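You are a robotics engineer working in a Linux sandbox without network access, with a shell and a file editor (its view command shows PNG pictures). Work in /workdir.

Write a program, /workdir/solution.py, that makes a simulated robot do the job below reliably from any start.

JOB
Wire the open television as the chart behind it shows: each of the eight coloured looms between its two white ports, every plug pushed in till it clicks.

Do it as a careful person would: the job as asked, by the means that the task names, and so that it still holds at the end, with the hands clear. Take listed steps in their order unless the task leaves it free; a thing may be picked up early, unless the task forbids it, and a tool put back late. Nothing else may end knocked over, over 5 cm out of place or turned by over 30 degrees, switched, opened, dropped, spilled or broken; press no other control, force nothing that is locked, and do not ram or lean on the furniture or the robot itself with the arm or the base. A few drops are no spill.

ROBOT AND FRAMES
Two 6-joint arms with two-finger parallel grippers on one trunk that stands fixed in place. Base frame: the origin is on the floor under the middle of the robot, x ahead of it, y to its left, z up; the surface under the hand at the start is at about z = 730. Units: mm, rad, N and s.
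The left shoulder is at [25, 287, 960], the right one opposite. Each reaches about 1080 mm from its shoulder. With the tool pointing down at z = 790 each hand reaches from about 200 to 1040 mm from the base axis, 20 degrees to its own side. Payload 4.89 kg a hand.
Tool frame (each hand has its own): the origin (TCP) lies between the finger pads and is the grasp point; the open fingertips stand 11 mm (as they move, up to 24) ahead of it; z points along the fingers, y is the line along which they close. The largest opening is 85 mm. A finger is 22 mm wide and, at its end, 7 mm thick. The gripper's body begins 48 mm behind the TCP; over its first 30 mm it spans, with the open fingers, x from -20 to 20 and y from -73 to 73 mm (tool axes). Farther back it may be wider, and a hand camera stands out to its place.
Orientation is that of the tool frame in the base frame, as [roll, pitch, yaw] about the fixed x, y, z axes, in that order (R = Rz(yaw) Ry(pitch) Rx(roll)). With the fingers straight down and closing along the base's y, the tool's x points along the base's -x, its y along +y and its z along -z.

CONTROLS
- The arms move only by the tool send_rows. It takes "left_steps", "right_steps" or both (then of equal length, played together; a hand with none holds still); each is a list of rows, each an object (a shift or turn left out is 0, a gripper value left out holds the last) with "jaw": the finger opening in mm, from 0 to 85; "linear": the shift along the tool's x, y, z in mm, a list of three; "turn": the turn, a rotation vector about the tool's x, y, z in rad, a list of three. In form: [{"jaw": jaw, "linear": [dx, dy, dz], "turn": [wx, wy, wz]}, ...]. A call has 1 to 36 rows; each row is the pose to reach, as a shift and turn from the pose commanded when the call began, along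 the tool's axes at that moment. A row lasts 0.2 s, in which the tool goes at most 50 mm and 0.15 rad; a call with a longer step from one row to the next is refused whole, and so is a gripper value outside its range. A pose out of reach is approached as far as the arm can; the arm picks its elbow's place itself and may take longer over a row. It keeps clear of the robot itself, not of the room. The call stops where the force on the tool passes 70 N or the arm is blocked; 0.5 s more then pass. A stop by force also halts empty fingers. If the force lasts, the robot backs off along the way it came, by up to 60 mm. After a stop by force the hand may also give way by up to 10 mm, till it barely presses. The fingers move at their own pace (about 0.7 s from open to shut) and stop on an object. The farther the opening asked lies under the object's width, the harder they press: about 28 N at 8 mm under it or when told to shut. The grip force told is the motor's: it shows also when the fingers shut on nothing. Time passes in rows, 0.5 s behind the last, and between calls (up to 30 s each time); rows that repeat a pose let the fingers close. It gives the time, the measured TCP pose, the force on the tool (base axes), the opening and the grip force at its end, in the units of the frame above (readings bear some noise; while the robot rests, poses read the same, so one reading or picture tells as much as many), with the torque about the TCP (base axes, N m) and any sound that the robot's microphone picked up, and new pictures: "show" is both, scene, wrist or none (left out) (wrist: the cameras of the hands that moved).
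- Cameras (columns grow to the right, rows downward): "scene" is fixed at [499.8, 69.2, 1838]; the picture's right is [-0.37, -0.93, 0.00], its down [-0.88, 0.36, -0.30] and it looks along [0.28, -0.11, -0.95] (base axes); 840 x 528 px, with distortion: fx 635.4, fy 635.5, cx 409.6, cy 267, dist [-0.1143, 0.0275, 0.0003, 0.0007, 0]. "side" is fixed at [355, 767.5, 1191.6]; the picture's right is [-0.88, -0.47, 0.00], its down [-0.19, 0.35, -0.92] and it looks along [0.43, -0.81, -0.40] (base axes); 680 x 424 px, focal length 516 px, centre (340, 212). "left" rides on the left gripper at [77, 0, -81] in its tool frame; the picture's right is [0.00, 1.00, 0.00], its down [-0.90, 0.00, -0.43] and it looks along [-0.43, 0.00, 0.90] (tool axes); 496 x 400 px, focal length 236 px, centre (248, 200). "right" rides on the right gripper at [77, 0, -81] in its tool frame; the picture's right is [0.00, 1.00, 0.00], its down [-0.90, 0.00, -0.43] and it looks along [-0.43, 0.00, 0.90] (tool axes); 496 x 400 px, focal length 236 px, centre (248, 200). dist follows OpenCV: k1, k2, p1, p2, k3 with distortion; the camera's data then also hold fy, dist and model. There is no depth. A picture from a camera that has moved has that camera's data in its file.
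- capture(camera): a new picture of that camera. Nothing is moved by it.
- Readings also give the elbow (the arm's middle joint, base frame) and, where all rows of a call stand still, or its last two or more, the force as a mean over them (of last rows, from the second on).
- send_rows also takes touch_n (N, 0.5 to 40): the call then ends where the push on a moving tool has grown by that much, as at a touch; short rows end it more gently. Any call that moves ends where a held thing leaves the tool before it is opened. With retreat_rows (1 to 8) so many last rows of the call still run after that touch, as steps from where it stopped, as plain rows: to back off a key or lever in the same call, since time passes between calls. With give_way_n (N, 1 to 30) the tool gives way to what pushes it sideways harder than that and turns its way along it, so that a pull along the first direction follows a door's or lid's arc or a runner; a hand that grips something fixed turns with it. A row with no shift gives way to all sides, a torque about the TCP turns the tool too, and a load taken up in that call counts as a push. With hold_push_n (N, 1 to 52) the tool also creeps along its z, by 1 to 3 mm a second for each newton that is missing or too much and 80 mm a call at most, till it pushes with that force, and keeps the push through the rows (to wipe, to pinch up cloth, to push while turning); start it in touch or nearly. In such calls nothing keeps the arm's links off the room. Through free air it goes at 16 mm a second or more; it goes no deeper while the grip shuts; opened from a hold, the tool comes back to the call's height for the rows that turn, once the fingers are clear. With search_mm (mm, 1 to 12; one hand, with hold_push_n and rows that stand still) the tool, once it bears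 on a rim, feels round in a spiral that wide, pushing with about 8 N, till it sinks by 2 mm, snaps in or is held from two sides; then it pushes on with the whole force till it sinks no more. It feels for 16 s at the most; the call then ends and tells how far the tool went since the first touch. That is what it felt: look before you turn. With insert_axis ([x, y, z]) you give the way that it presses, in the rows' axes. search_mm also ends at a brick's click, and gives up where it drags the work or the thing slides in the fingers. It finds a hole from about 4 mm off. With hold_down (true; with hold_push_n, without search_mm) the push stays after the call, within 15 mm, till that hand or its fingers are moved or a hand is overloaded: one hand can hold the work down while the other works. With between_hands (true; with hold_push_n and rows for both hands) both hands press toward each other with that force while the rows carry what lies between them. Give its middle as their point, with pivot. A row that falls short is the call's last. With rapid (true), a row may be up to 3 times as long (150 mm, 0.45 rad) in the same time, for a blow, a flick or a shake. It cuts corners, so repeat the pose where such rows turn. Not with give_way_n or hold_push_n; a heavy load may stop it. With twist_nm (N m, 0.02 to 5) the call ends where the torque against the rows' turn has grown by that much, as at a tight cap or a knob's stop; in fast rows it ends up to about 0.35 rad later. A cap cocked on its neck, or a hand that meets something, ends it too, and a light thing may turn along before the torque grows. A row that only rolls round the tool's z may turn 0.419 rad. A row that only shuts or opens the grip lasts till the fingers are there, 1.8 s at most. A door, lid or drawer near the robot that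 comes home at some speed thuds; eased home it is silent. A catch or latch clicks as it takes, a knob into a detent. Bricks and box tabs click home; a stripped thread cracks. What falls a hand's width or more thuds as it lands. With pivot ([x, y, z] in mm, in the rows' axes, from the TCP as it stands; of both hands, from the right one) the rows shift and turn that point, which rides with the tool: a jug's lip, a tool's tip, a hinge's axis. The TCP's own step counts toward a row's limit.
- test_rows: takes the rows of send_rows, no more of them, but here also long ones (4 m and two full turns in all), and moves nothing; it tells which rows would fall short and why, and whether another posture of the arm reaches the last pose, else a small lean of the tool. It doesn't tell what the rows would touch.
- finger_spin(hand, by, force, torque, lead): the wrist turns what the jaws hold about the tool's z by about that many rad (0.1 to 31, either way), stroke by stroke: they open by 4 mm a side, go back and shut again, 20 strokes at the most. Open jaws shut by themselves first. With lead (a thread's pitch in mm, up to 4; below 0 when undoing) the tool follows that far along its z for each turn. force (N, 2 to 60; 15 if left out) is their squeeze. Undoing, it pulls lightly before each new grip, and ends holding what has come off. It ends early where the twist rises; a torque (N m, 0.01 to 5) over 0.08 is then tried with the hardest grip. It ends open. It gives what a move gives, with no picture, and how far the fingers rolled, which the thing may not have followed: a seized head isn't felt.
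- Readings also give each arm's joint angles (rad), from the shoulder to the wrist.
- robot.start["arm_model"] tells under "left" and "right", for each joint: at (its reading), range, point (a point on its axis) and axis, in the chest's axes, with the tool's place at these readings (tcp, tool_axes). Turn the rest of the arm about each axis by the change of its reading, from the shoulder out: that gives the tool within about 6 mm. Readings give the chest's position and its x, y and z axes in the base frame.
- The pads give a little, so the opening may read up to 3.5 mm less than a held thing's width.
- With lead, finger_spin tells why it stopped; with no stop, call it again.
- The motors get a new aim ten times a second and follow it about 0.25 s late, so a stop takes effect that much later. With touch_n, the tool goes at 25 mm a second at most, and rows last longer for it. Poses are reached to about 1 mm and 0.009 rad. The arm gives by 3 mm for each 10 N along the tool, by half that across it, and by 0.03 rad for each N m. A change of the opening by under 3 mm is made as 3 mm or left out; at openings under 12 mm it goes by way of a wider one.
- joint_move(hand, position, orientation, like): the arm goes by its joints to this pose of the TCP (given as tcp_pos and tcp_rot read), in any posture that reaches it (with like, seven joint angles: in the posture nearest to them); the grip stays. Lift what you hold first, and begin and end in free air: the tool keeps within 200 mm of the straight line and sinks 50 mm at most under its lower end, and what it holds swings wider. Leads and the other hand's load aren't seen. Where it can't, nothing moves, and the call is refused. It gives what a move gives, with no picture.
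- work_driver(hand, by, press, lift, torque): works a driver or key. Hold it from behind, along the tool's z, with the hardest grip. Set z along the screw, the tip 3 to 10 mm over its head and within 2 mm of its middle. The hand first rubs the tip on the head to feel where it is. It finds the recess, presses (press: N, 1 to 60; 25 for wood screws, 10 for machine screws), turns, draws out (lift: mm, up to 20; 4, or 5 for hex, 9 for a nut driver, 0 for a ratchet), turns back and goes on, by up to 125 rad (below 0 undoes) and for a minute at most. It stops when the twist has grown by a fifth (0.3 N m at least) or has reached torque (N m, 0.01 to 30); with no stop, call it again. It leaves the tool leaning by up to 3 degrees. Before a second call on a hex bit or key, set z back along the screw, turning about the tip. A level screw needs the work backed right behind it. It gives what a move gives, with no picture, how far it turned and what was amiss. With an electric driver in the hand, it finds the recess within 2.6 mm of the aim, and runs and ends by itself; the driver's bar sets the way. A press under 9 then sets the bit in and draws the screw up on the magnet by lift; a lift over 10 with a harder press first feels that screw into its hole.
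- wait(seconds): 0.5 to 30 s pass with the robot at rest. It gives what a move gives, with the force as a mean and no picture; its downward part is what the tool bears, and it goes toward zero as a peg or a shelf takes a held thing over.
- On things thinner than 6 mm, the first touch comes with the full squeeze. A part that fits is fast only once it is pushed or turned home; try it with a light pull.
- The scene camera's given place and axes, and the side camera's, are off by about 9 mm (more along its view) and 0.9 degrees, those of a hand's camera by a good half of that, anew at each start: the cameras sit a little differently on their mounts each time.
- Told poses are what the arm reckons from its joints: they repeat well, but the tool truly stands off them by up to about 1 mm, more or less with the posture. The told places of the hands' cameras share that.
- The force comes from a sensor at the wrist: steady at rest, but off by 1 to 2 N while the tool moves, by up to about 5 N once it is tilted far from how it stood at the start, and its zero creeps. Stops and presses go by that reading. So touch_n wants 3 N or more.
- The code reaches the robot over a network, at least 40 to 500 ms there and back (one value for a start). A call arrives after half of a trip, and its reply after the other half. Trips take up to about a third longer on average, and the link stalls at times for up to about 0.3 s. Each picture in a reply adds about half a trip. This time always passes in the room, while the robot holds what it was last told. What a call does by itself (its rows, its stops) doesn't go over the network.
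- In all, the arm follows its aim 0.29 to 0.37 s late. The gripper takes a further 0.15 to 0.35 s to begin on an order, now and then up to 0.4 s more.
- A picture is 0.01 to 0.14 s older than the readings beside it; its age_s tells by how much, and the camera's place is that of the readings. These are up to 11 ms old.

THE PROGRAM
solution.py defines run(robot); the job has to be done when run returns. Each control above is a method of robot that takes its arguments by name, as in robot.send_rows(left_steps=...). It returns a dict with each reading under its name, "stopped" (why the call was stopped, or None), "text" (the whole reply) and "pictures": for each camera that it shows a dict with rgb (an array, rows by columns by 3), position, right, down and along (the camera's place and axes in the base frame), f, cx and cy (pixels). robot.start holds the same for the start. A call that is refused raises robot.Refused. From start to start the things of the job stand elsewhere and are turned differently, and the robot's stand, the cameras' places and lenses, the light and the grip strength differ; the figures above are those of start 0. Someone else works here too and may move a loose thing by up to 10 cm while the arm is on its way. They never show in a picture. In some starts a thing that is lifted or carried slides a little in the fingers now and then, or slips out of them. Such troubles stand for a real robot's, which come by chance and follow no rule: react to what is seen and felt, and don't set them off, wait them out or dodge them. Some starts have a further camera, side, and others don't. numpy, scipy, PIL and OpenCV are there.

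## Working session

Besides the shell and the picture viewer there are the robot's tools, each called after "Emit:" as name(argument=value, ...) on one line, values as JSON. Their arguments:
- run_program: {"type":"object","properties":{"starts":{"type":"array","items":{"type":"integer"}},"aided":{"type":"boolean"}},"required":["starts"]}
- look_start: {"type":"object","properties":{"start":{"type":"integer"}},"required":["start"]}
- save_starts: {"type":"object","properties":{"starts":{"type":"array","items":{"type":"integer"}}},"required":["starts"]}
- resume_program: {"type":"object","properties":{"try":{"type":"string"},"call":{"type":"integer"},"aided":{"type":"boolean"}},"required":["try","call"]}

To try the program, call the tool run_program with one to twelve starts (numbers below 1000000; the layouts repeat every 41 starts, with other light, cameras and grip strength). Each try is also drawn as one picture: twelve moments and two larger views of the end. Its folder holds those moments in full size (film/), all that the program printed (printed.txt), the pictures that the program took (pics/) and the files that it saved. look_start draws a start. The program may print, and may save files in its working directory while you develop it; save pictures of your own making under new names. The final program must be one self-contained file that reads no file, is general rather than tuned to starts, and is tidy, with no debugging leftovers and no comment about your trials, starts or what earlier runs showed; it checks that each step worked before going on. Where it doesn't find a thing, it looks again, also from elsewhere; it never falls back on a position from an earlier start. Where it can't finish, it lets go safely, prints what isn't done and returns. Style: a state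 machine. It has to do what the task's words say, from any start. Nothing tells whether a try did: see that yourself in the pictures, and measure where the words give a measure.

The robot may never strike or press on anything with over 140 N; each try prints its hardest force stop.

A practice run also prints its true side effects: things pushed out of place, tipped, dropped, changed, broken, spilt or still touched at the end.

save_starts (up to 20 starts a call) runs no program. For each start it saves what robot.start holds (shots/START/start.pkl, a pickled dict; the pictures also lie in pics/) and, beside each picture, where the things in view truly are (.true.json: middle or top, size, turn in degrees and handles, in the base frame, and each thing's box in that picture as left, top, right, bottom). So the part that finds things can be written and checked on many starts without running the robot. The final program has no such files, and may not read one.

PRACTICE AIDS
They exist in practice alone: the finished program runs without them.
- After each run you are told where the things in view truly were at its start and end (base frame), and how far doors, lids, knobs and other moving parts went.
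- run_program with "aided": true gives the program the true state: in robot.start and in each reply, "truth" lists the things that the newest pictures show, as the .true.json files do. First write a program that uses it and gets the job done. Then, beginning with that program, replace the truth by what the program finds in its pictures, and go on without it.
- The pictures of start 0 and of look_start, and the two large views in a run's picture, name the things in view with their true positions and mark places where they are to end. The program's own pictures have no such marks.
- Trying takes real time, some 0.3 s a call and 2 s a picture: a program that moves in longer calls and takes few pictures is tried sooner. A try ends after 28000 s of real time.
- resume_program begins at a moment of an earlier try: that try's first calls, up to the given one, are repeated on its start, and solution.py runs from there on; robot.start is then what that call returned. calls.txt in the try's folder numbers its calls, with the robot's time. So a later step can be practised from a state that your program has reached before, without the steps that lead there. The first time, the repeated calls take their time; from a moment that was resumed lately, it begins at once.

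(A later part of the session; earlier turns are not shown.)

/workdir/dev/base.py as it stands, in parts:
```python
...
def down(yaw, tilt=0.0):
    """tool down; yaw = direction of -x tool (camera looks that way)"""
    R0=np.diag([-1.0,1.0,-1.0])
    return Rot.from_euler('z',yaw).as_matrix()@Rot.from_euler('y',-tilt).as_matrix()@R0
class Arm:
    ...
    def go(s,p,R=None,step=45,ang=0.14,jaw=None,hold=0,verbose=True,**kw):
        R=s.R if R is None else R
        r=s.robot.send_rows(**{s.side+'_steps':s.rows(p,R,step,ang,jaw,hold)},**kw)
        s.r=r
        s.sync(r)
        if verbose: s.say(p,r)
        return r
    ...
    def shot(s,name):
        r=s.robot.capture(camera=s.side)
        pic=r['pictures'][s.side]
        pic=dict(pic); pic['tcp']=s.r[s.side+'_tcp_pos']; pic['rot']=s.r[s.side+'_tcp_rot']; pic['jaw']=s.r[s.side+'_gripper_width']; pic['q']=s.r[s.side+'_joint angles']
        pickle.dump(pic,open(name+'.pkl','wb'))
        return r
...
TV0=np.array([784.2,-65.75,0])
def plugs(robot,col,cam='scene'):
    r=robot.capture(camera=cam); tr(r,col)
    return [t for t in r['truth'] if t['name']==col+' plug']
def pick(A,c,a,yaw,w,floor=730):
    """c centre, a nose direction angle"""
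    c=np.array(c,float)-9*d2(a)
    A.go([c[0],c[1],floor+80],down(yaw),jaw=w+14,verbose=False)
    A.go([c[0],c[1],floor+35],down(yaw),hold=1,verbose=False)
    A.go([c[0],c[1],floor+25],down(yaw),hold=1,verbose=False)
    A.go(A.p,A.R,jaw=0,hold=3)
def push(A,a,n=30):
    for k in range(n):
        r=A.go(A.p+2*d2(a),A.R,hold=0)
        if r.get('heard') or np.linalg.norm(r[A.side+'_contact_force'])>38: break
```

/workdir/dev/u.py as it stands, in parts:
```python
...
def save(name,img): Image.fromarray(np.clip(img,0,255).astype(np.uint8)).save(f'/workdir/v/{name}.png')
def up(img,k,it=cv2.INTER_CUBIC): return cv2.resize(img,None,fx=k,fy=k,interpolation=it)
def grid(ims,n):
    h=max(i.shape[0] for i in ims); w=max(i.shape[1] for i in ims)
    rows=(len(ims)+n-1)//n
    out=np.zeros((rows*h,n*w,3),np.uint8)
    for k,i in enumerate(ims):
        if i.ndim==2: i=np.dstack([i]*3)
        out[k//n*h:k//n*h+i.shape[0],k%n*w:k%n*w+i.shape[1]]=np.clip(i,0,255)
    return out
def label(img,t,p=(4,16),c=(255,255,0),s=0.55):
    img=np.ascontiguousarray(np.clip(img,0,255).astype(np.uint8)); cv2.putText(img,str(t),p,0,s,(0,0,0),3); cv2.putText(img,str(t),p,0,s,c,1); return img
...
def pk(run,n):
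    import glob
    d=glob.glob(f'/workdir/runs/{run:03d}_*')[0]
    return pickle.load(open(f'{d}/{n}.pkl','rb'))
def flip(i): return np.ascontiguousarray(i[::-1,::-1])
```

```bash
cd /workdir; ls -ld --time-style=full-iso runs/*; cut -c1-200 runs/007*/printed.txt
```

```text
drwxr-xr-x 4 agent agent 4096 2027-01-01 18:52:36.162856127 +0000 runs/003_start0
drwxr-xr-x 4 agent agent 4096 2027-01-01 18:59:49.122874389 +0000 runs/004_start0
drwxr-xr-x 4 agent agent 4096 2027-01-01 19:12:00.510905238 +0000 runs/005_start0
drwxr-xr-x 4 agent agent 4096 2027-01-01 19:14:23.874911284 +0000 runs/006_start0
drwxr-xr-x 4 agent agent 4096 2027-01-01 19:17:20.762918745 +0000 runs/007_start0
drwxr-xr-x 4 agent agent 4096 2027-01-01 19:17:22.810918832 +0000 runs/007_start41
drwxr-xr-x 4 agent agent 4096 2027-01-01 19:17:30.150919141 +0000 runs/007_start82
right t 2.3 aim [ 560 -330  900] at [560.0, -329.8, 900.9] [-3.138, 0.529, -2.182] F [0.0, 1.7, -1.3] T [-0.12, -0.04, -0.02] w 85.0 0.0 stop None {}
left t 9.3 aim [753.7 388.7 754.7] at [753.8, 388.7, 754.6] [-3.14, 0.007, -2.969] F [-0.2, -0.4, 1.7] T [0.03, -0.05, -0.01] w 17.2 27.7 stop None {}
left t 11.2 aim [753.8 388.7 984.6] at [753.7, 388.6, 984.8] [-3.14, 0.005, -2.969] F [0.2, -0.1, 0.0] T [0.01, -0.01, -0.02] w 17.2 27.9 stop None {}
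left t 15.1 aim [729.2  24.2 960. ] at [731.4, 24.4, 959.6] [-3.141, -0.002, 1.576] F [0.1, 0.1, 0.3] T [-0.04, -0.03, -0.01] w 17.2 28.0 stop None {}
   truth {'name': 'brown plug', 'centre': [731.0, 34.0, 940.0], 'size': [17.0, 10.0, 25.0], 'yaw': 1.0, 'tilt': 90, 'foot_top_z': [935.0, 945.0]}
   truth {'name': 'brown plug', 'centre': [733.0, -40.0, 804.0], 'size': [17.0, 10.0, 25.0], 'yaw': -172.0, 'tilt': 6, 'foot_top_z': [790.0, 817.0]}
left t 16.9 aim [729.2  54.2 880. ] at [729.1, 54.0, 880.3] [-3.14, -0.002, 1.567] F [0.3, 0.2, 0.1] T [-0.04, 0.01, 0.01] w 17.2 27.6 stop None {}
left t 19.0 aim [729.2 124.2 800. ] at [729.1, 123.8, 799.6] [3.136, 0.003, 1.576] F [0.0, 0.1, 0.1] T [-0.03, -0.02, -0.01] w 17.2 28.1 stop None {}
   truth {'name': 'brown plug', 'centre': [729.0, 133.0, 780.0], 'size': [17.0, 10.0, 25.0], 'yaw': 1.0, 'tilt': 90, 'foot_top_z': [775.0, 785.0]}
   truth {'name': 'brown plug', 'centre': [735.0, -35.0, 765.0], 'size': [17.0, 10.0, 25.0], 'yaw': -179.0, 'tilt': 90, 'foot_top_z': [760.0, 770.0]}
left t 22.4 aim [712.2 121.2 793.4] at [712.3, 121.4, 793.2] [3.138, -0.009, 3.135] F [-0.8, -0.1, 0.1] T [-0.01, -0.12, -0.03] w 16.8 27.7 stop None {}
   truth {'name': 'brown plug', 'centre': [703.0, 122.0, 774.0], 'size': [17.0, 10.0, 25.0], 'yaw': 90.0, 'tilt': 91, 'foot_top_z': [769.0, 779.0]}
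   truth {'name': 'brown plug', 'centre': [755.0, -2.0, 765.0], 'size': [17.0, 10.0, 25.0], 'yaw': 168.0, 'tilt': 90, 'foot_top_z': [760.0, 770.0]}
left t 23.5 aim [712.2 121.2 793.4] at [712.2, 121.5, 793.3] [-3.142, 0.0, -3.14] F [-0.2, -0.2, 0.9] T [0.01, -0.03, -0.01] w 16.8 27.9 stop None {}
left t 24.4 aim [710.2 121.5 793.3] at [709.5, 121.5, 793.2] [-3.138, 0.008, -3.14] F [0.5, 0.5, -0.5] T [-0.06, -0.01, -0.01] w 16.8 28.5 stop None {}
left t 25.3 aim [707.5 121.5 793.2] at [708.8, 121.7, 793.0] [-3.138, 0.008, -3.14] F [1.0, -0.7, -2.0] T [-0.02, -0.1, 0.02] w 16.8 27.7 stop None {}
left t 26.1 aim [706.8 121.7 793. ] at [707.8, 121.9, 793.0] [-3.138, 0.014, -3.138] F [4.9, -0.7, -0.5] T [0.08, -0.02, 0.0] w 16.8 27.7 stop None {}
left t 27.1 aim [705.8 121.9 793. ] at [706.7, 122.1, 793.4] [-3.136, 0.016, -3.138] F [6.8, -0.5, -1.1] T [-0.01, -0.09, 0.0] w 16.8 27.4 stop None {}
left t 27.9 aim [704.7 122.1 793.4] at [705.4, 122.2, 793.1] [-3.138, 0.019, -3.138] F [9.7, -0.4, -1.8] T [0.02, -0.17, 0.01] w 16.8 27.3 stop None {}
left t 28.8 aim [703.4 122.2 793.1] at [703.2, 122.0, 793.3] [-3.138, 0.018, -3.138] F [9.3, -0.2, -1.3] T [0.06, -0.16, -0.01] w 16.8 27.4 stop None {}
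left t 29.7 aim [701.2 122.  793.3] at [701.3, 122.0, 793.4] [-3.138, 0.018, -3.138] F [9.9, 0.9, -1.5] T [-0.05, -0.14, -0.02] w 16.8 27.6 stop None {'heard': 'snap'}
left t 31.2 aim [703.3 122.  793.4] at [700.2, 121.5, 793.1] [-3.138, 0.007, -3.14] F [0.7, -0.5, 0.4] T [0.06, 0.08, -0.02] w 32.0 0.1 stop None {}
left t 32.6 aim [730.2  61.5 883.1] at [729.9, 61.1, 883.5] [-3.138, 0.007, -3.138] F [0.0, 0.1, 0.9] T [-0.02, -0.04, -0.02] w 85.0 0.1 stop None {}
   truth {'name': 'brown plug', 'centre': [693.0, 122.0, 773.0], 'size': [17.0, 10.0, 25.0], 'yaw': 90.0, 'tilt': 90, 'foot_top_z': [768.0, 779.0]}
   truth {'name': 'brown plug', 'centre': [760.0, 1.0, 765.0], 'size': [17.0, 10.0, 25.0], 'yaw': 175.0, 'tilt': 90, 'foot_top_z': [760.0, 770.0]}
left t 34.7 aim [666 320 850] at [666.0, 321.2, 849.8] [-3.137, 0.001, -3.138] F [0.3, -0.1, 0.1] T [0.03, 0.02, -0.02] w 85.0 0.1 stop None {}
left t 40.5 aim [665.9 319.  754.8] at [666.0, 319.0, 754.8] [-3.141, 0.002, -2.999] F [0.7, -2.0, 0.6] T [0.26, 0.08, -0.02] w 16.8 27.5 stop None {}
left t 42.2 aim [666.  319.  974.8] at [666.1, 318.6, 974.6] [-3.141, 0.0, -2.999] F [0.0, -0.4, -0.9] T [0.05, -0.02, 0.0] w 16.8 28.3 stop None {}
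left t 45.3 aim [620 320 940] at [620.8, 320.7, 940.1] [3.135, -1.134, -3.133] F [0.6, 0.4, 1.4] T [-0.01, -0.18, 0.01] w 16.8 27.5 stop None {}
   truth {'name': 'pink plug', 'centre': [599.0, 320.0, 940.0], 'size': [17.0, 10.0, 25.0], 'yaw': 90.0, 'tilt': 155, 'foot_top_z': [926.0, 953.0]}
   truth {'name': 'pink plug', 'centre': [623.0, 324.0, 753.0], 'size': [17.0, 10.0, 25.0], 'yaw': -87.0, 'tilt': 2, 'foot_top_z': [740.0, 765.0]}
left t 47.1 aim [660 320 890] at [659.8, 320.0, 890.1] [3.135, -1.136, -3.133] F [0.7, -0.4, 1.4] T [0.03, -0.16, -0.11] w 16.8 28.0 stop None {}
   truth {'name': 'pink plug', 'centre': [638.0, 320.0, 890.0], 'size': [17.0, 10.0, 25.0], 'yaw': 90.0, 'tilt': 155, 'foot_top_z': [876.0, 903.0]}
   truth {'name': 'pink plug', 'centre': [634.0, 320.0, 738.0], 'size': [17.0, 10.0, 25.0], 'yaw': -103.0, 'tilt': 71, 'foot_top_z': [728.0, 748.0]}
left t 48.6 aim [780 320 790] at [699.4, 318.8, 855.6] [-3.129, -1.135, 3.124] F [0.2, -0.2, 2.1] T [-0.01, -0.28, -0.06] w 16.8 28.1 stop None {'left hand out of reach, approached as far as the arm c
   truth {'name': 'pink plug', 'centre': [678.0, 320.0, 855.0], 'size': [17.0, 10.0, 25.0], 'yaw': 90.0, 'tilt': 155, 'foot_top_z': [842.0, 869.0]}
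   truth {'name': 'pink plug', 'centre': [624.0, 320.0, 735.0], 'size': [17.0, 10.0, 25.0], 'yaw': -102.0, 'tilt': 90, 'foot_top_z': [730.0, 740.0]}
left t 50.6 aim [699.4 318.8 855.6] at [699.5, 319.6, 855.4] [-3.129, -1.135, 3.124] F [-0.1, -0.1, 1.4] T [-0.01, -0.21, -0.07] w 49.9 0.0 stop None {}
left t 53.3 aim [760 320 900] at [759.8, 319.6, 900.9] [3.138, 0.002, 3.142] F [0.1, -0.4, 0.1] T [0.04, 0.0, 0.01] w 84.6 0.0 stop None {}
   truth {'name': 'pink plug', 'centre': [815.0, 336.0, 737.0], 'size': [17.0, 10.0, 25.0], 'yaw': 97.0, 'tilt': 100, 'foot_top_z': [730.0, 744.0]}
   truth {'name': 'pink plug', 'centre': [629.0, 319.0, 736.0], 'size': [17.0, 10.0, 25.0], 'yaw': -89.0, 'tilt': 94, 'foot_top_z': [730.0, 742.0]}
right t 2.3 aim [ 560 -330  900] at [560.1, -330.4, 900.3] [-3.14, 0.52, -2.18] F [-0.5, -0.4, 1.2] T [-0.01, -0.03, -0.02] w 85.3 0.1 stop None {}
left t 8.8 aim [753.5 387.9 755. ] at [753.5, 387.9, 754.9] [-3.138, 0.002, -2.962] F [-0.6, 0.2, 0.2] T [-0.03, -0.08, 0.02] w 16.8 44.2 stop None {}
left t 10.7 aim [753.5 387.9 984.9] at [753.7, 388.1, 984.9] [-3.138, 0.0, -2.962] F [-0.4, -0.1, 0.0] T [0.02, -0.04, 0.0] w 16.8 44.0 stop None {}
left t 14.5 aim [729.2  24.2 960. ] at [729.5, 24.5, 959.1] [-3.138, -0.002, 1.575] F [0.1, 0.5, 0.3] T [-0.07, 0.04, 0.02] w 17.1 43.5 stop None {}
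   truth {'name': 'brown plug', 'centre': [730.0, 34.0, 939.0], 'size': [17.0, 10.0, 25.0], 'yaw': 1.0, 'tilt': 90, 'foot_top_z': [934.0, 944.0]}
   truth {'name': 'brown plug', 'centre': [732.0, -39.0, 803.0], 'size': [17.0, 10.0, 25.0], 'yaw': -172.0, 'tilt': 6, 'foot_top_z': [790.0, 816.0]}
left t 16.3 aim [729.2  54.2 880. ] at [729.5, 54.3, 880.0] [3.136, -0.002, 1.566] F [-0.2, 0.6, 0.5] T [-0.08, -0.02, 0.02] w 17.1 43.9 stop None {}
left t 18.4 aim [729.2 124.2 800. ] at [728.9, 123.9, 799.9] [-3.136, -0.002, 1.574] F [-0.4, -0.5, 0.0] T [0.06, -0.06, 0.02] w 17.1 44.2 stop None {}
   truth {'name': 'brown plug', 'centre': [729.0, 133.0, 780.0], 'size': [17.0, 10.0, 25.0], 'yaw': 1.0, 'tilt': 90, 'foot_top_z': [775.0, 785.0]}
   truth {'name': 'brown plug', 'centre': [734.0, -34.0, 765.0], 'size': [17.0, 10.0, 25.0], 'yaw': -179.0, 'tilt': 90, 'foot_top_z': [760.0, 770.0]}
left t 21.8 aim [712.2 121.2 793.4] at [712.4, 121.4, 793.1] [3.141, 0.0, 3.142] F [0.0, 0.1, 0.2] T [0.0, 0.01, 0.01] w 16.8 43.6 stop None {}
   truth {'name': 'brown plug', 'centre': [704.0, 122.0, 773.0], 'size': [17.0, 10.0, 25.0], 'yaw': 90.0, 'tilt': 90, 'foot_top_z': [768.0, 778.0]}
   truth {'name': 'brown plug', 'centre': [753.0, -3.0, 765.0], 'size': [17.0, 10.0, 25.0], 'yaw': 166.0, 'tilt': 90, 'foot_top_z': [760.0, 770.0]}
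left t 23.0 aim [712.2 121.2 793.4] at [712.4, 121.3, 794.0] [3.141, 0.0, 3.142] F [-0.4, -0.2, 0.3] T [0.03, -0.06, 0.01] w 16.8 44.3 stop None {}
left t 23.9 aim [710.4 121.3 794. ] at [710.4, 121.0, 794.0] [3.141, 0.0, 3.142] F [-0.3, 0.3, 0.2] T [-0.04, -0.04, 0.01] w 16.8 43.6 stop None {}
left t 24.8 aim [708.4 121.  794. ] at [708.7, 121.2, 793.4] [3.141, 0.002, 3.142] F [1.2, 0.2, -1.1] T [-0.02, 0.0, 0.01] w 16.8 43.5 stop None {}
left t 25.7 aim [706.7 121.2 793.4] at [707.7, 121.4, 793.3] [3.141, 0.004, -3.141] F [3.3, 0.5, -0.5] T [-0.02, -0.1, 0.01] w 16.8 43.7 stop None {}
left t 26.6 aim [705.7 121.4 793.3] at [706.1, 121.7, 793.4] [3.141, 0.005, -3.141] F [5.5, 0.2, -1.9] T [-0.01, -0.12, 0.0] w 16.8 43.8 stop None {}
left t 27.4 aim [704.1 121.7 793.4] at [704.8, 121.4, 793.4] [3.142, 0.009, 3.142] F [7.1, -0.1, -1.9] T [0.0, -0.22, 0.01] w 16.8 43.9 stop None {}
left t 28.3 aim [702.8 121.4 793.4] at [702.7, 121.6, 793.5] [3.142, 0.007, 3.142] F [6.7, 0.3, -1.6] T [-0.04, -0.2, 0.01] w 16.8 42.9 stop None {}
left t 29.2 aim [700.7 121.6 793.5] at [701.0, 121.6, 793.3] [3.142, 0.007, 3.142] F [7.7, 0.3, -1.9] T [-0.03, -0.2, 0.0] w 16.8 43.8 stop None {'heard': 'snap'}
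left t 30.7 aim [703.  121.6 793.3] at [700.2, 121.7, 793.5] [3.141, -0.002, 3.141] F [0.2, 0.3, 0.3] T [-0.04, 0.04, 0.01] w 31.6 0.0 stop None {}
left t 32.8 aim [730.2  61.7 883.5] at [729.2, 61.4, 883.8] [-3.141, 0.007, -3.14] F [-0.6, 0.3, -0.1] T [-0.05, -0.08, 0.01] w 85.3 0.1 stop None {}
   truth {'name': 'brown plug', 'centre': [693.0, 122.0, 773.0], 'size': [17.0, 10.0, 25.0], 'yaw': 90.0, 'tilt': 90, 'foot_top_z': [768.0, 779.0]}
   truth {'name': 'brown plug', 'centre': [758.0, 0.0, 765.0], 'size': [17.0, 10.0, 25.0], 'yaw': 173.0, 'tilt': 90, 'foot_top_z': [760.0, 770.0]}
left t 34.8 aim [666 320 850] at [668.0, 320.8, 849.9] [-3.135, 0.0, 3.133] F [-0.1, 0.1, 0.4] T [0.0, -0.02, 0.01] w 85.3 0.1 stop None {}
left t 40.3 aim [665.8 319.1 755.3] at [665.8, 319.1, 755.3] [-3.14, -0.002, -3.005] F [0.1, 0.4, 0.3] T [-0.04, 0.02, 0.02] w 16.8 43.7 stop None {}
left t 42.0 aim [665.8 319.1 975.3] at [664.6, 319.1, 975.8] [-3.14, -0.004, -3.005] F [0.4, 0.4, 0.0] T [-0.06, 0.04, 0.0] w 16.8 44.0 stop None {}
left t 45.1 aim [620 320 940] at [620.5, 319.4, 939.4] [3.131, -1.127, -3.131] F [-0.3, -0.2, -1.4] T [0.06, 0.18, 0.06] w 16.8 44.3 stop None {}
   truth {'name': 'pink plug', 'centre': [598.0, 320.0, 939.0], 'size': [17.0, 10.0, 25.0], 'yaw': 90.0, 'tilt': 154, 'foot_top_z': [925.0, 952.0]}
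   truth {'name': 'pink plug', 'centre': [622.0, 323.0, 752.0], 'size': [17.0, 10.0, 25.0], 'yaw': -87.0, 'tilt': 2, 'foot_top_z': [739.0, 764.0]}
left t 46.9 aim [660 320 890] at [660.1, 319.8, 889.6] [-3.131, -1.135, 3.133] F [0.0, -0.4, -1.4] T [0.05, 0.19, 0.04] w 16.8 43.6 stop None {}
   truth {'name': 'pink plug', 'centre': [638.0, 320.0, 889.0], 'size': [17.0, 10.0, 25.0], 'yaw': 90.0, 'tilt': 155, 'foot_top_z': [876.0, 903.0]}
   truth {'name': 'pink plug', 'centre': [634.0, 320.0, 737.0], 'size': [17.0, 10.0, 25.0], 'yaw': -101.0, 'tilt': 72, 'foot_top_z': [728.0, 746.0]}
left t 48.5 aim [780 320 790] at [699.7, 320.6, 855.8] [-3.131, -1.133, 3.133] F [-0.2, -0.4, -1.0] T [0.06, 0.13, 0.04] w 16.8 44.2 stop None {'left hand out of reach, approached as far as the arm ca
   truth {'name': 'pink plug', 'centre': [677.0, 321.0, 855.0], 'size': [17.0, 10.0, 25.0], 'yaw': 90.0, 'tilt': 155, 'foot_top_z': [842.0, 869.0]}
   truth {'name': 'pink plug', 'centre': [623.0, 320.0, 735.0], 'size': [17.0, 10.0, 25.0], 'yaw': -100.0, 'tilt': 90, 'foot_top_z': [730.0, 740.0]}
left t 50.7 aim [699.7 320.6 855.8] at [699.5, 320.7, 855.6] [-3.131, -1.133, 3.135] F [-0.2, -0.2, -1.3] T [0.05, 0.17, 0.07] w 49.6 0.1 stop None {}
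left t 53.4 aim [760 320 900] at [760.5, 319.2, 900.1] [3.138, 0.0, -3.14] F [-0.3, 0.4, -0.1] T [-0.06, -0.06, 0.01] w 85.3 0.0 stop None {}
   truth {'name': 'pink plug', 'centre': [814.0, 339.0, 737.0], 'size': [17.0, 10.0, 25.0], 'yaw': 100.0, 'tilt': 100, 'foot_top_z': [730.0, 744.0]}
   truth {'name': 'pink plug', 'centre': [628.0, 318.0, 736.0], 'size': [17.0, 10.0, 25.0], 'yaw': -88.0, 'tilt': 94, 'foot_top_z': [730.0, 742.0]}
right t 2.4 aim [ 560 -330  900] at [560.1, -329.5, 900.9] [-3.14, 0.527, -2.178] F [-0.5, 0.0, -0.3] T [0.04, -0.04, -0.02] w 85.1 0.0 stop None {}
left t 10.0 aim [754.1 388.8 755. ] at [754.1, 388.8, 754.9] [-3.14, 0.002, -2.969] F [-0.2, 0.0, 0.2] T [-0.03, -0.04, 0.01] w 16.8 33.6 stop None {}
left t 12.0 aim [754.1 388.8 984.9] at [754.2, 388.4, 985.1] [-3.14, 0.002, -2.969] F [-0.7, 0.8, -0.3] T [-0.13, -0.1, 0.0] w 16.8 33.9 stop None {}
left t 16.1 aim [729.2  24.2 960. ] at [730.9, 23.8, 959.3] [3.14, 0.0, 1.578] F [-0.3, 0.3, 0.1] T [-0.04, -0.04, 0.02] w 17.2 34.1 stop None {}
   truth {'name': 'brown plug', 'centre': [731.0, 33.0, 939.0], 'size': [17.0, 10.0, 25.0], 'yaw': 1.0, 'tilt': 90, 'foot_top_z': [934.0, 944.0]}
   truth {'name': 'brown plug', 'centre': [736.0, -29.0, 800.0], 'size': [17.0, 10.0, 25.0], 'yaw': -170.0, 'tilt': 1, 'foot_top_z': [787.0, 813.0]}
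left t 18.3 aim [729.2  54.2 880. ] at [729.3, 54.8, 880.3] [-3.141, 0.0, 1.569] F [0.5, -0.2, 0.2] T [0.03, 0.06, 0.02] w 17.2 34.3 stop None {}
left t 20.5 aim [729.2 124.2 800. ] at [729.0, 124.3, 800.2] [-3.141, 0.0, 1.569] F [0.1, 0.0, 0.0] T [-0.03, 0.01, 0.01] w 17.2 33.3 stop None {}
   truth {'name': 'brown plug', 'centre': [729.0, 134.0, 780.0], 'size': [17.0, 10.0, 25.0], 'yaw': 0.0, 'tilt': 90, 'foot_top_z': [775.0, 785.0]}
   truth {'name': 'brown plug', 'centre': [737.0, -34.0, 765.0], 'size': [17.0, 10.0, 25.0], 'yaw': -177.0, 'tilt': 90, 'foot_top_z': [760.0, 770.0]}
left t 24.3 aim [712.2 121.2 793.4] at [712.2, 121.4, 793.0] [3.14, 0.0, 3.14] F [0.0, -0.1, 0.0] T [0.03, 0.01, 0.01] w 16.8 33.5 stop None {}
   truth {'name': 'brown plug', 'centre': [703.0, 121.0, 773.0], 'size': [17.0, 10.0, 25.0], 'yaw': 90.0, 'tilt': 90, 'foot_top_z': [768.0, 778.0]}
   truth {'name': 'brown plug', 'centre': [754.0, -3.0, 765.0], 'size': [17.0, 10.0, 25.0], 'yaw': 167.0, 'tilt': 90, 'foot_top_z': [760.0, 770.0]}
left t 25.9 aim [712.2 121.2 793.4] at [712.3, 121.4, 794.1] [3.14, 0.0, 3.14] F [0.2, 0.1, 0.1] T [-0.01, 0.04, 0.0] w 16.8 33.8 stop None {}
left t 27.0 aim [710.3 121.4 794.1] at [709.9, 121.5, 793.4] [3.14, 0.002, 3.14] F [0.0, 0.9, 1.8] T [-0.08, 0.05, 0.01] w 16.8 33.8 stop None {}
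left t 28.1 aim [707.9 121.5 793.4] at [708.8, 121.4, 793.5] [3.14, 0.002, 3.14] F [1.9, 0.5, -0.3] T [-0.06, 0.0, 0.01] w 16.8 33.6 stop None {}
left t 29.1 aim [706.8 121.4 793.5] at [708.5, 121.5, 793.6] [3.138, 0.005, 3.139] F [6.6, 2.6, -1.0] T [-0.08, -0.04, 0.0] w 16.8 34.0 stop None {}
left t 30.2 aim [706.5 121.5 793.6] at [706.7, 121.7, 793.6] [3.136, 0.007, 3.138] F [7.7, 2.8, -2.0] T [0.0, -0.14, -0.06] w 16.8 33.4 stop None {}
left t 31.2 aim [704.7 121.7 793.6] at [705.6, 121.8, 793.6] [3.138, 0.011, 3.14] F [9.7, 1.6, -1.8] T [0.07, -0.24, -0.04] w 16.8 34.0 stop None {}
left t 32.3 aim [703.6 121.8 793.6] at [703.6, 121.9, 793.5] [3.136, 0.011, 3.14] F [9.7, 2.1, -1.6] T [0.06, -0.17, -0.05] w 16.8 33.4 stop None {}
left t 33.3 aim [701.6 121.9 793.5] at [701.8, 121.7, 793.6] [3.138, 0.011, 3.14] F [10.5, 2.0, -1.8] T [0.01, -0.19, -0.04] w 16.8 33.9 stop None {'heard': 'snap'}
left t 35.0 aim [703.8 121.7 793.6] at [700.5, 120.5, 794.0] [-3.138, -0.002, -3.136] F [-0.1, 0.4, -0.2] T [-0.06, -0.03, 0.0] w 32.0 0.0 stop None {}
left t 36.6 aim [730.5  60.5 884. ] at [730.0, 60.6, 883.1] [-3.138, -0.002, -3.136] F [-0.2, 0.2, 0.0] T [-0.05, -0.02, -0.02] w 85.1 0.0 stop None {}
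   truth {'name': 'brown plug', 'centre': [693.0, 122.0, 773.0], 'size': [17.0, 10.0, 25.0], 'yaw': 90.0, 'tilt': 89, 'foot_top_z': [768.0, 779.0]}
   truth {'name': 'brown plug', 'centre': [759.0, 0.0, 765.0], 'size': [17.0, 10.0, 25.0], 'yaw': 174.0, 'tilt': 90, 'foot_top_z': [760.0, 770.0]}
left t 39.4 aim [666 320 850] at [666.8, 320.6, 850.9] [3.142, 0.002, 3.136] F [0.2, 0.1, -0.1] T [-0.01, 0.0, 0.0] w 85.1 0.0 stop None {}
left t 46.0 aim [666.2 319.4 755. ] at [666.3, 319.4, 755.0] [3.14, -0.005, -3.003] F [0.1, 0.5, 0.3] T [-0.09, 0.03, 0.02] w 16.8 33.8 stop None {}
left t 47.9 aim [666.3 319.4 975. ] at [664.9, 319.4, 974.8] [3.14, -0.003, -3.002] F [0.1, 0.3, -0.3] T [-0.05, 0.02, 0.0] w 16.8 33.8 stop None {}
left t 51.1 aim [620 320 940] at [620.0, 319.9, 940.5] [3.138, -1.131, 3.141] F [-0.5, 1.3, -2.0] T [-0.07, 0.18, 0.26] w 16.8 33.9 stop None {}
   truth {'name': 'pink plug', 'centre': [598.0, 320.0, 940.0], 'size': [17.0, 10.0, 25.0], 'yaw': 90.0, 'tilt': 154, 'foot_top_z': [926.0, 953.0]}
   truth {'name': 'pink plug', 'centre': [621.0, 322.0, 752.0], 'size': [17.0, 10.0, 25.0], 'yaw': -87.0, 'tilt': 2, 'foot_top_z': [740.0, 765.0]}
left t 53.3 aim [660 320 890] at [659.8, 320.1, 889.9] [3.14, -1.14, -3.133] F [-1.4, 1.0, -1.6] T [-0.08, 0.1, 0.23] w 16.8 33.7 stop None {}
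   truth {'name': 'pink plug', 'centre': [638.0, 320.0, 889.0], 'size': [17.0, 10.0, 25.0], 'yaw': 91.0, 'tilt': 155, 'foot_top_z': [876.0, 903.0]}
   truth {'name': 'pink plug', 'centre': [632.0, 322.0, 736.0], 'size': [17.0, 10.0, 25.0], 'yaw': -92.0, 'tilt': 73, 'foot_top_z': [728.0, 745.0]}
left t 55.4 aim [780 320 790] at [699.6, 320.1, 855.5] [3.138, -1.136, 3.141] F [-0.3, 1.4, -1.5] T [-0.08, 0.13, 0.26] w 16.8 34.2 stop None {'left hand out of reach, approached as far as the arm can
   truth {'name': 'pink plug', 'centre': [678.0, 320.0, 855.0], 'size': [17.0, 10.0, 25.0], 'yaw': 90.0, 'tilt': 154, 'foot_top_z': [841.0, 868.0]}
   truth {'name': 'pink plug', 'centre': [619.0, 321.0, 735.0], 'size': [17.0, 10.0, 25.0], 'yaw': -97.0, 'tilt': 90, 'foot_top_z': [730.0, 740.0]}
left t 58.0 aim [699.6 320.1 855.5] at [700.0, 320.2, 855.8] [3.14, -1.133, -3.141] F [-1.0, 1.3, -2.0] T [-0.09, 0.17, 0.27] w 49.9 0.1 stop None {'heard': 'thud'}
left t 60.8 aim [760 320 900] at [759.8, 320.0, 900.3] [-3.136, 0.002, -3.138] F [-0.3, 0.7, 0.0] T [-0.13, -0.03, 0.0] w 84.9 0.0 stop None {}
   truth {'name': 'pink plug', 'centre': [805.0, 326.0, 737.0], 'size': [17.0, 10.0, 25.0], 'yaw': 94.0, 'tilt': 99, 'foot_top_z': [730.0, 744.0]}
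   truth {'name': 'pink plug', 'centre': [618.0, 320.0, 736.0], 'size': [17.0, 10.0, 25.0], 'yaw': -91.0, 'tilt': 94, 'foot_top_z': [730.0, 742.0]}
```

```bash
cd /workdir; cat > dev/e6.py <<'E'
def run(robot):
    L=Arm(robot,'left'); Rr=Arm(robot,'right'); rad=np.radians
    L.go([700,320,820],down(0),jaw=60,hold=1); L.shot('g0')
    pick(L,[629,319,735],rad(181),rad(1),17); L.shot('g1')
    L.go(L.p+[0,0,230],L.R,verbose=False)
    port=TV0+[-97,40,773.4]
    L.go(port+[80,-20,200],down(0),verbose=False)
    L.go(port+[25,0,20],down(0),hold=1,step=25); L.go(port+[25,0,20],down(0),hold=1);plugs(robot,'pink')
    push(L,np.pi,14); L.shot('g2')
    L.go(L.p+[2,0,0],L.R,jaw=32,hold=3)
    L.go(L.p+[30,0,90],L.R,jaw=85,hold=1); L.shot('g3'); plugs(robot,'pink')
E
cat dev/base.py dev/e6.py > solution.py; tail -1 runs/007_start0/calls.txt
```

```text
41 53.4 s capture
```

Emit:
resume_program(try="007_start0", call=41, aided=true)

```text
start 0: the program ran to its end; ended at 80 s after 25 calls; force stops 0; side effects: none; picture: runs/008_start0/film.png
truly, at the start (base frame, mm): red loom middle [734.0, 220.0, 732.0]; red plug middle [643.0, 243.0, 735.0], turned 75.0 degrees; red plug middle [825.0, 196.0, 735.0], turned -105.0 degrees; orange loom middle [709.0, -483.0, 732.0]; orange plug middle [627.0, -438.0, 735.0], turned 61.0 degrees; orange plug middle [792.0, -528.0, 735.0], turned -119.0 degrees; pink loom middle [750.0, 332.0, 732.0]; pink plug middle [657.0, 318.0, 735.0], turned 98.0 degrees; pink plug middle [844.0, 345.0, 735.0], turned -82.0 degrees; brown loom middle [828.0, 402.0, 732.0]; brown plug middle [745.0, 387.0, 735.0], turned 100.0 degrees; brown plug middle [911.0, 417.0, 735.0], turned -80.0 degrees; blue loom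 middle [920.0, -361.0, 732.0]; blue plug middle [836.0, -319.0, 735.0], turned 65.0 degrees; blue plug middle [1003.0, -405.0, 735.0], turned -118.0 degrees; green loom middle [867.0, 303.0, 732.0]
truly, at the end (base frame, mm): red loom middle [734.0, 220.0, 732.0]; red plug middle [643.0, 243.0, 735.0], turned 75.0 degrees; red plug middle [825.0, 196.0, 735.0], turned -105.0 degrees; orange loom middle [709.0, -483.0, 732.0]; orange plug middle [627.0, -438.0, 735.0], turned 61.0 degrees; orange plug middle [792.0, -528.0, 735.0], turned -119.0 degrees; pink loom middle [786.0, -32.0, 770.0]; pink plug middle [879.0, -45.0, 765.0], turned 82.0 degrees; pink plug middle [693.0, -25.0, 773.0], turned -90.0 degrees; brown loom middle [747.0, 80.0, 765.0]; brown plug middle [693.0, 122.0, 773.0], turned 90.0 degrees; brown plug middle [760.0, 1.0, 765.0], turned 175.0 degrees; blue loom middle [920.0, -361.0, 732.0]; blue plug middle [836.0, -319.0, 735.0], turned 65.0 degrees; blue plug middle [1003.0, -405.0, 735.0], turned -118.0 degrees; green loom middle [867.0, 303.0, 732.0]
] [-3.136, -0.005, -3.117] F [-0.1, -0.2, 0.8] T [0.0, -0.06, 0.0] w 16.8 27.9 stop None {}
left t 67.5 aim [712.2 -25.8 793.4] at [712.1, -26.2, 793.1] [-3.14, 0.0, 3.141] F [0.1, -1.7, 1.1] T [0.23, 0.0, -0.01] w 16.8 28.1 stop None {}
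left t 68.6 aim [712.2 -25.8 793.4] at [712.3, -26.0, 793.3] [-3.138, -0.002, 3.141] F [0.1, -1.1, 0.9] T [0.16, 0.0, -0.01] w 16.8 27.6 stop None {}
   truth {'name': 'pink plug', 'centre': [889.0, -47.0, 765.0], 'size': [17.0, 10.0, 25.0], 'yaw': 82.0, 'tilt': 90, 'foot_top_z': [760.0, 770.0]}
   truth {'name': 'pink plug', 'centre': [703.0, -26.0, 774.0], 'size': [17.0, 10.0, 25.0], 'yaw': -90.0, 'tilt': 93, 'foot_top_z': [768.0, 780.0]}
left t 69.5 aim [710.3 -26.  793.3] at [711.3, -25.7, 793.6] [-3.138, 0.0, 3.141] F [0.4, -1.3, 0.9] T [0.18, 0.04, -0.02] w 16.8 28.0 stop None {}
left t 70.4 aim [709.3 -25.7 793.6] at [709.1, -25.7, 792.8] [-3.138, 0.0, 3.141] F [0.1, 0.3, -2.2] T [0.02, -0.15, -0.03] w 16.8 27.9 stop None {}
left t 71.3 aim [707.1 -25.7 792.8] at [708.2, -25.7, 792.6] [-3.138, 0.003, -3.141] F [3.8, 0.6, -2.5] T [-0.01, -0.08, -0.04] w 16.8 27.9 stop None {}
left t 72.2 aim [706.2 -25.7 792.6] at [707.4, -25.2, 792.9] [-3.136, 0.009, -3.14] F [8.1, -1.4, -3.5] T [0.14, -0.14, 0.02] w 16.8 27.6 stop None {}
left t 73.1 aim [705.4 -25.2 792.9] at [706.3, -25.1, 793.1] [-3.136, 0.011, -3.14] F [10.1, -1.2, -2.7] T [0.12, -0.15, -0.02] w 16.8 28.0 stop None {}
left t 74.0 aim [704.3 -25.1 793.1] at [704.8, -24.8, 793.0] [-3.136, 0.012, -3.138] F [12.4, -1.7, -2.3] T [0.02, -0.2, 0.02] w 16.8 27.8 stop None {}
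left t 74.8 aim [702.8 -24.8 793. ] at [704.4, -24.8, 793.1] [-3.136, 0.017, -3.138] F [17.0, -1.3, -3.7] T [0.12, -0.35, 0.02] w 16.8 27.7 stop None {}
left t 75.7 aim [702.4 -24.8 793.1] at [701.8, -24.9, 793.0] [-3.136, 0.016, -3.138] F [14.5, -0.9, -4.6] T [0.03, -0.33, -0.01] w 16.8 28.3 stop None {'heard': 'snap'}
left t 77.3 aim [703.8 -24.9 793. ] at [698.5, -25.8, 794.1] [-3.14, 0.005, -3.14] F [0.3, -0.9, -0.6] T [0.09, 0.03, -0.01] w 32.0 0.0 stop None {}
left t 79.4 aim [728.5 -25.8 884.1] at [729.2, -26.0, 883.5] [3.14, 0.0, -3.14] F [0.1, -0.7, 0.9] T [0.08, 0.01, -0.02] w 84.6 0.1 stop None {}
   truth {'name': 'pink plug', 'centre': [879.0, -45.0, 765.0], 'size': [17.0, 10.0, 25.0], 'yaw': 82.0, 'tilt': 90, 'foot_top_z': [760.0, 770.0]}
   truth {'name': 'pink plug', 'centre': [693.0, -25.0, 773.0], 'size': [17.0, 10.0, 25.0], 'yaw': -90.0, 'tilt': 91, 'foot_top_z': [768.0, 778.0]}
```

```bash
cd /workdir; cut -c1-190 runs/008*/printed.txt | head -16; cd dev; python3 -c "
from u import *
ims=[label(up(flip(pk(8,k)['rgb']),1.4),k) for k in ['g0','g1','g2','g3']]
save('a',grid(ims,2))
"
```

```text
left t 55.0 aim [700 320 820] at [699.9, 319.8, 819.0] [3.138, 0.003, -3.14] F [0.2, -1.0, 0.6] T [0.13, 0.0, -0.01] w 60.1 0.0 stop None {}
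left t 60.4 aim [637.6 319.  755.3] at [637.6, 319.0, 755.3] [-3.136, -0.005, -3.117] F [-0.1, -0.2, 0.8] T [0.0, -0.06, 0.0] w 16.8 27.9 stop None {}
left t 67.5 aim [712.2 -25.8 793.4] at [712.1, -26.2, 793.1] [-3.14, 0.0, 3.141] F [0.1, -1.7, 1.1] T [0.23, 0.0, -0.01] w 16.8 28.1 stop None {}
left t 68.6 aim [712.2 -25.8 793.4] at [712.3, -26.0, 793.3] [-3.138, -0.002, 3.141] F [0.1, -1.1, 0.9] T [0.16, 0.0, -0.01] w 16.8 27.6 stop None {}
   truth {'name': 'pink plug', 'centre': [889.0, -47.0, 765.0], 'size': [17.0, 10.0, 25.0], 'yaw': 82.0, 'tilt': 90, 'foot_top_z': [760.0, 770.0]}
   truth {'name': 'pink plug', 'centre': [703.0, -26.0, 774.0], 'size': [17.0, 10.0, 25.0], 'yaw': -90.0, 'tilt': 93, 'foot_top_z': [768.0, 780.0]}
left t 69.5 aim [710.3 -26.  793.3] at [711.3, -25.7, 793.6] [-3.138, 0.0, 3.141] F [0.4, -1.3, 0.9] T [0.18, 0.04, -0.02] w 16.8 28.0 stop None {}
left t 70.4 aim [709.3 -25.7 793.6] at [709.1, -25.7, 792.8] [-3.138, 0.0, 3.141] F [0.1, 0.3, -2.2] T [0.02, -0.15, -0.03] w 16.8 27.9 stop None {}
left t 71.3 aim [707.1 -25.7 792.8] at [708.2, -25.7, 792.6] [-3.138, 0.003, -3.141] F [3.8, 0.6, -2.5] T [-0.01, -0.08, -0.04] w 16.8 27.9 stop None {}
left t 72.2 aim [706.2 -25.7 792.6] at [707.4, -25.2, 792.9] [-3.136, 0.009, -3.14] F [8.1, -1.4, -3.5] T [0.14, -0.14, 0.02] w 16.8 27.6 stop None {}
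left t 73.1 aim [705.4 -25.2 792.9] at [706.3, -25.1, 793.1] [-3.136, 0.011, -3.14] F [10.1, -1.2, -2.7] T [0.12, -0.15, -0.02] w 16.8 28.0 stop None {}
left t 74.0 aim [704.3 -25.1 793.1] at [704.8, -24.8, 793.0] [-3.136, 0.012, -3.138] F [12.4, -1.7, -2.3] T [0.02, -0.2, 0.02] w 16.8 27.8 stop None {}
left t 74.8 aim [702.8 -24.8 793. ] at [704.4, -24.8, 793.1] [-3.136, 0.017, -3.138] F [17.0, -1.3, -3.7] T [0.12, -0.35, 0.02] w 16.8 27.7 stop None {}
left t 75.7 aim [702.4 -24.8 793.1] at [701.8, -24.9, 793.0] [-3.136, 0.016, -3.138] F [14.5, -0.9, -4.6] T [0.03, -0.33, -0.01] w 16.8 28.3 stop None {'heard': 'snap'}
left t 77.3 aim [703.8 -24.9 793. ] at [698.5, -25.8, 794.1] [-3.14, 0.005, -3.14] F [0.3, -0.9, -0.6] T [0.09, 0.03, -0.01] w 32.0 0.0 stop None {}
left t 79.4 aim [728.5 -25.8 884.1] at [729.2, -26.0, 883.5] [3.14, 0.0, -3.14] F [0.1, -0.7, 0.9] T [0.08, 0.01, -0.02] w 84.6 0.1 stop None {}
```

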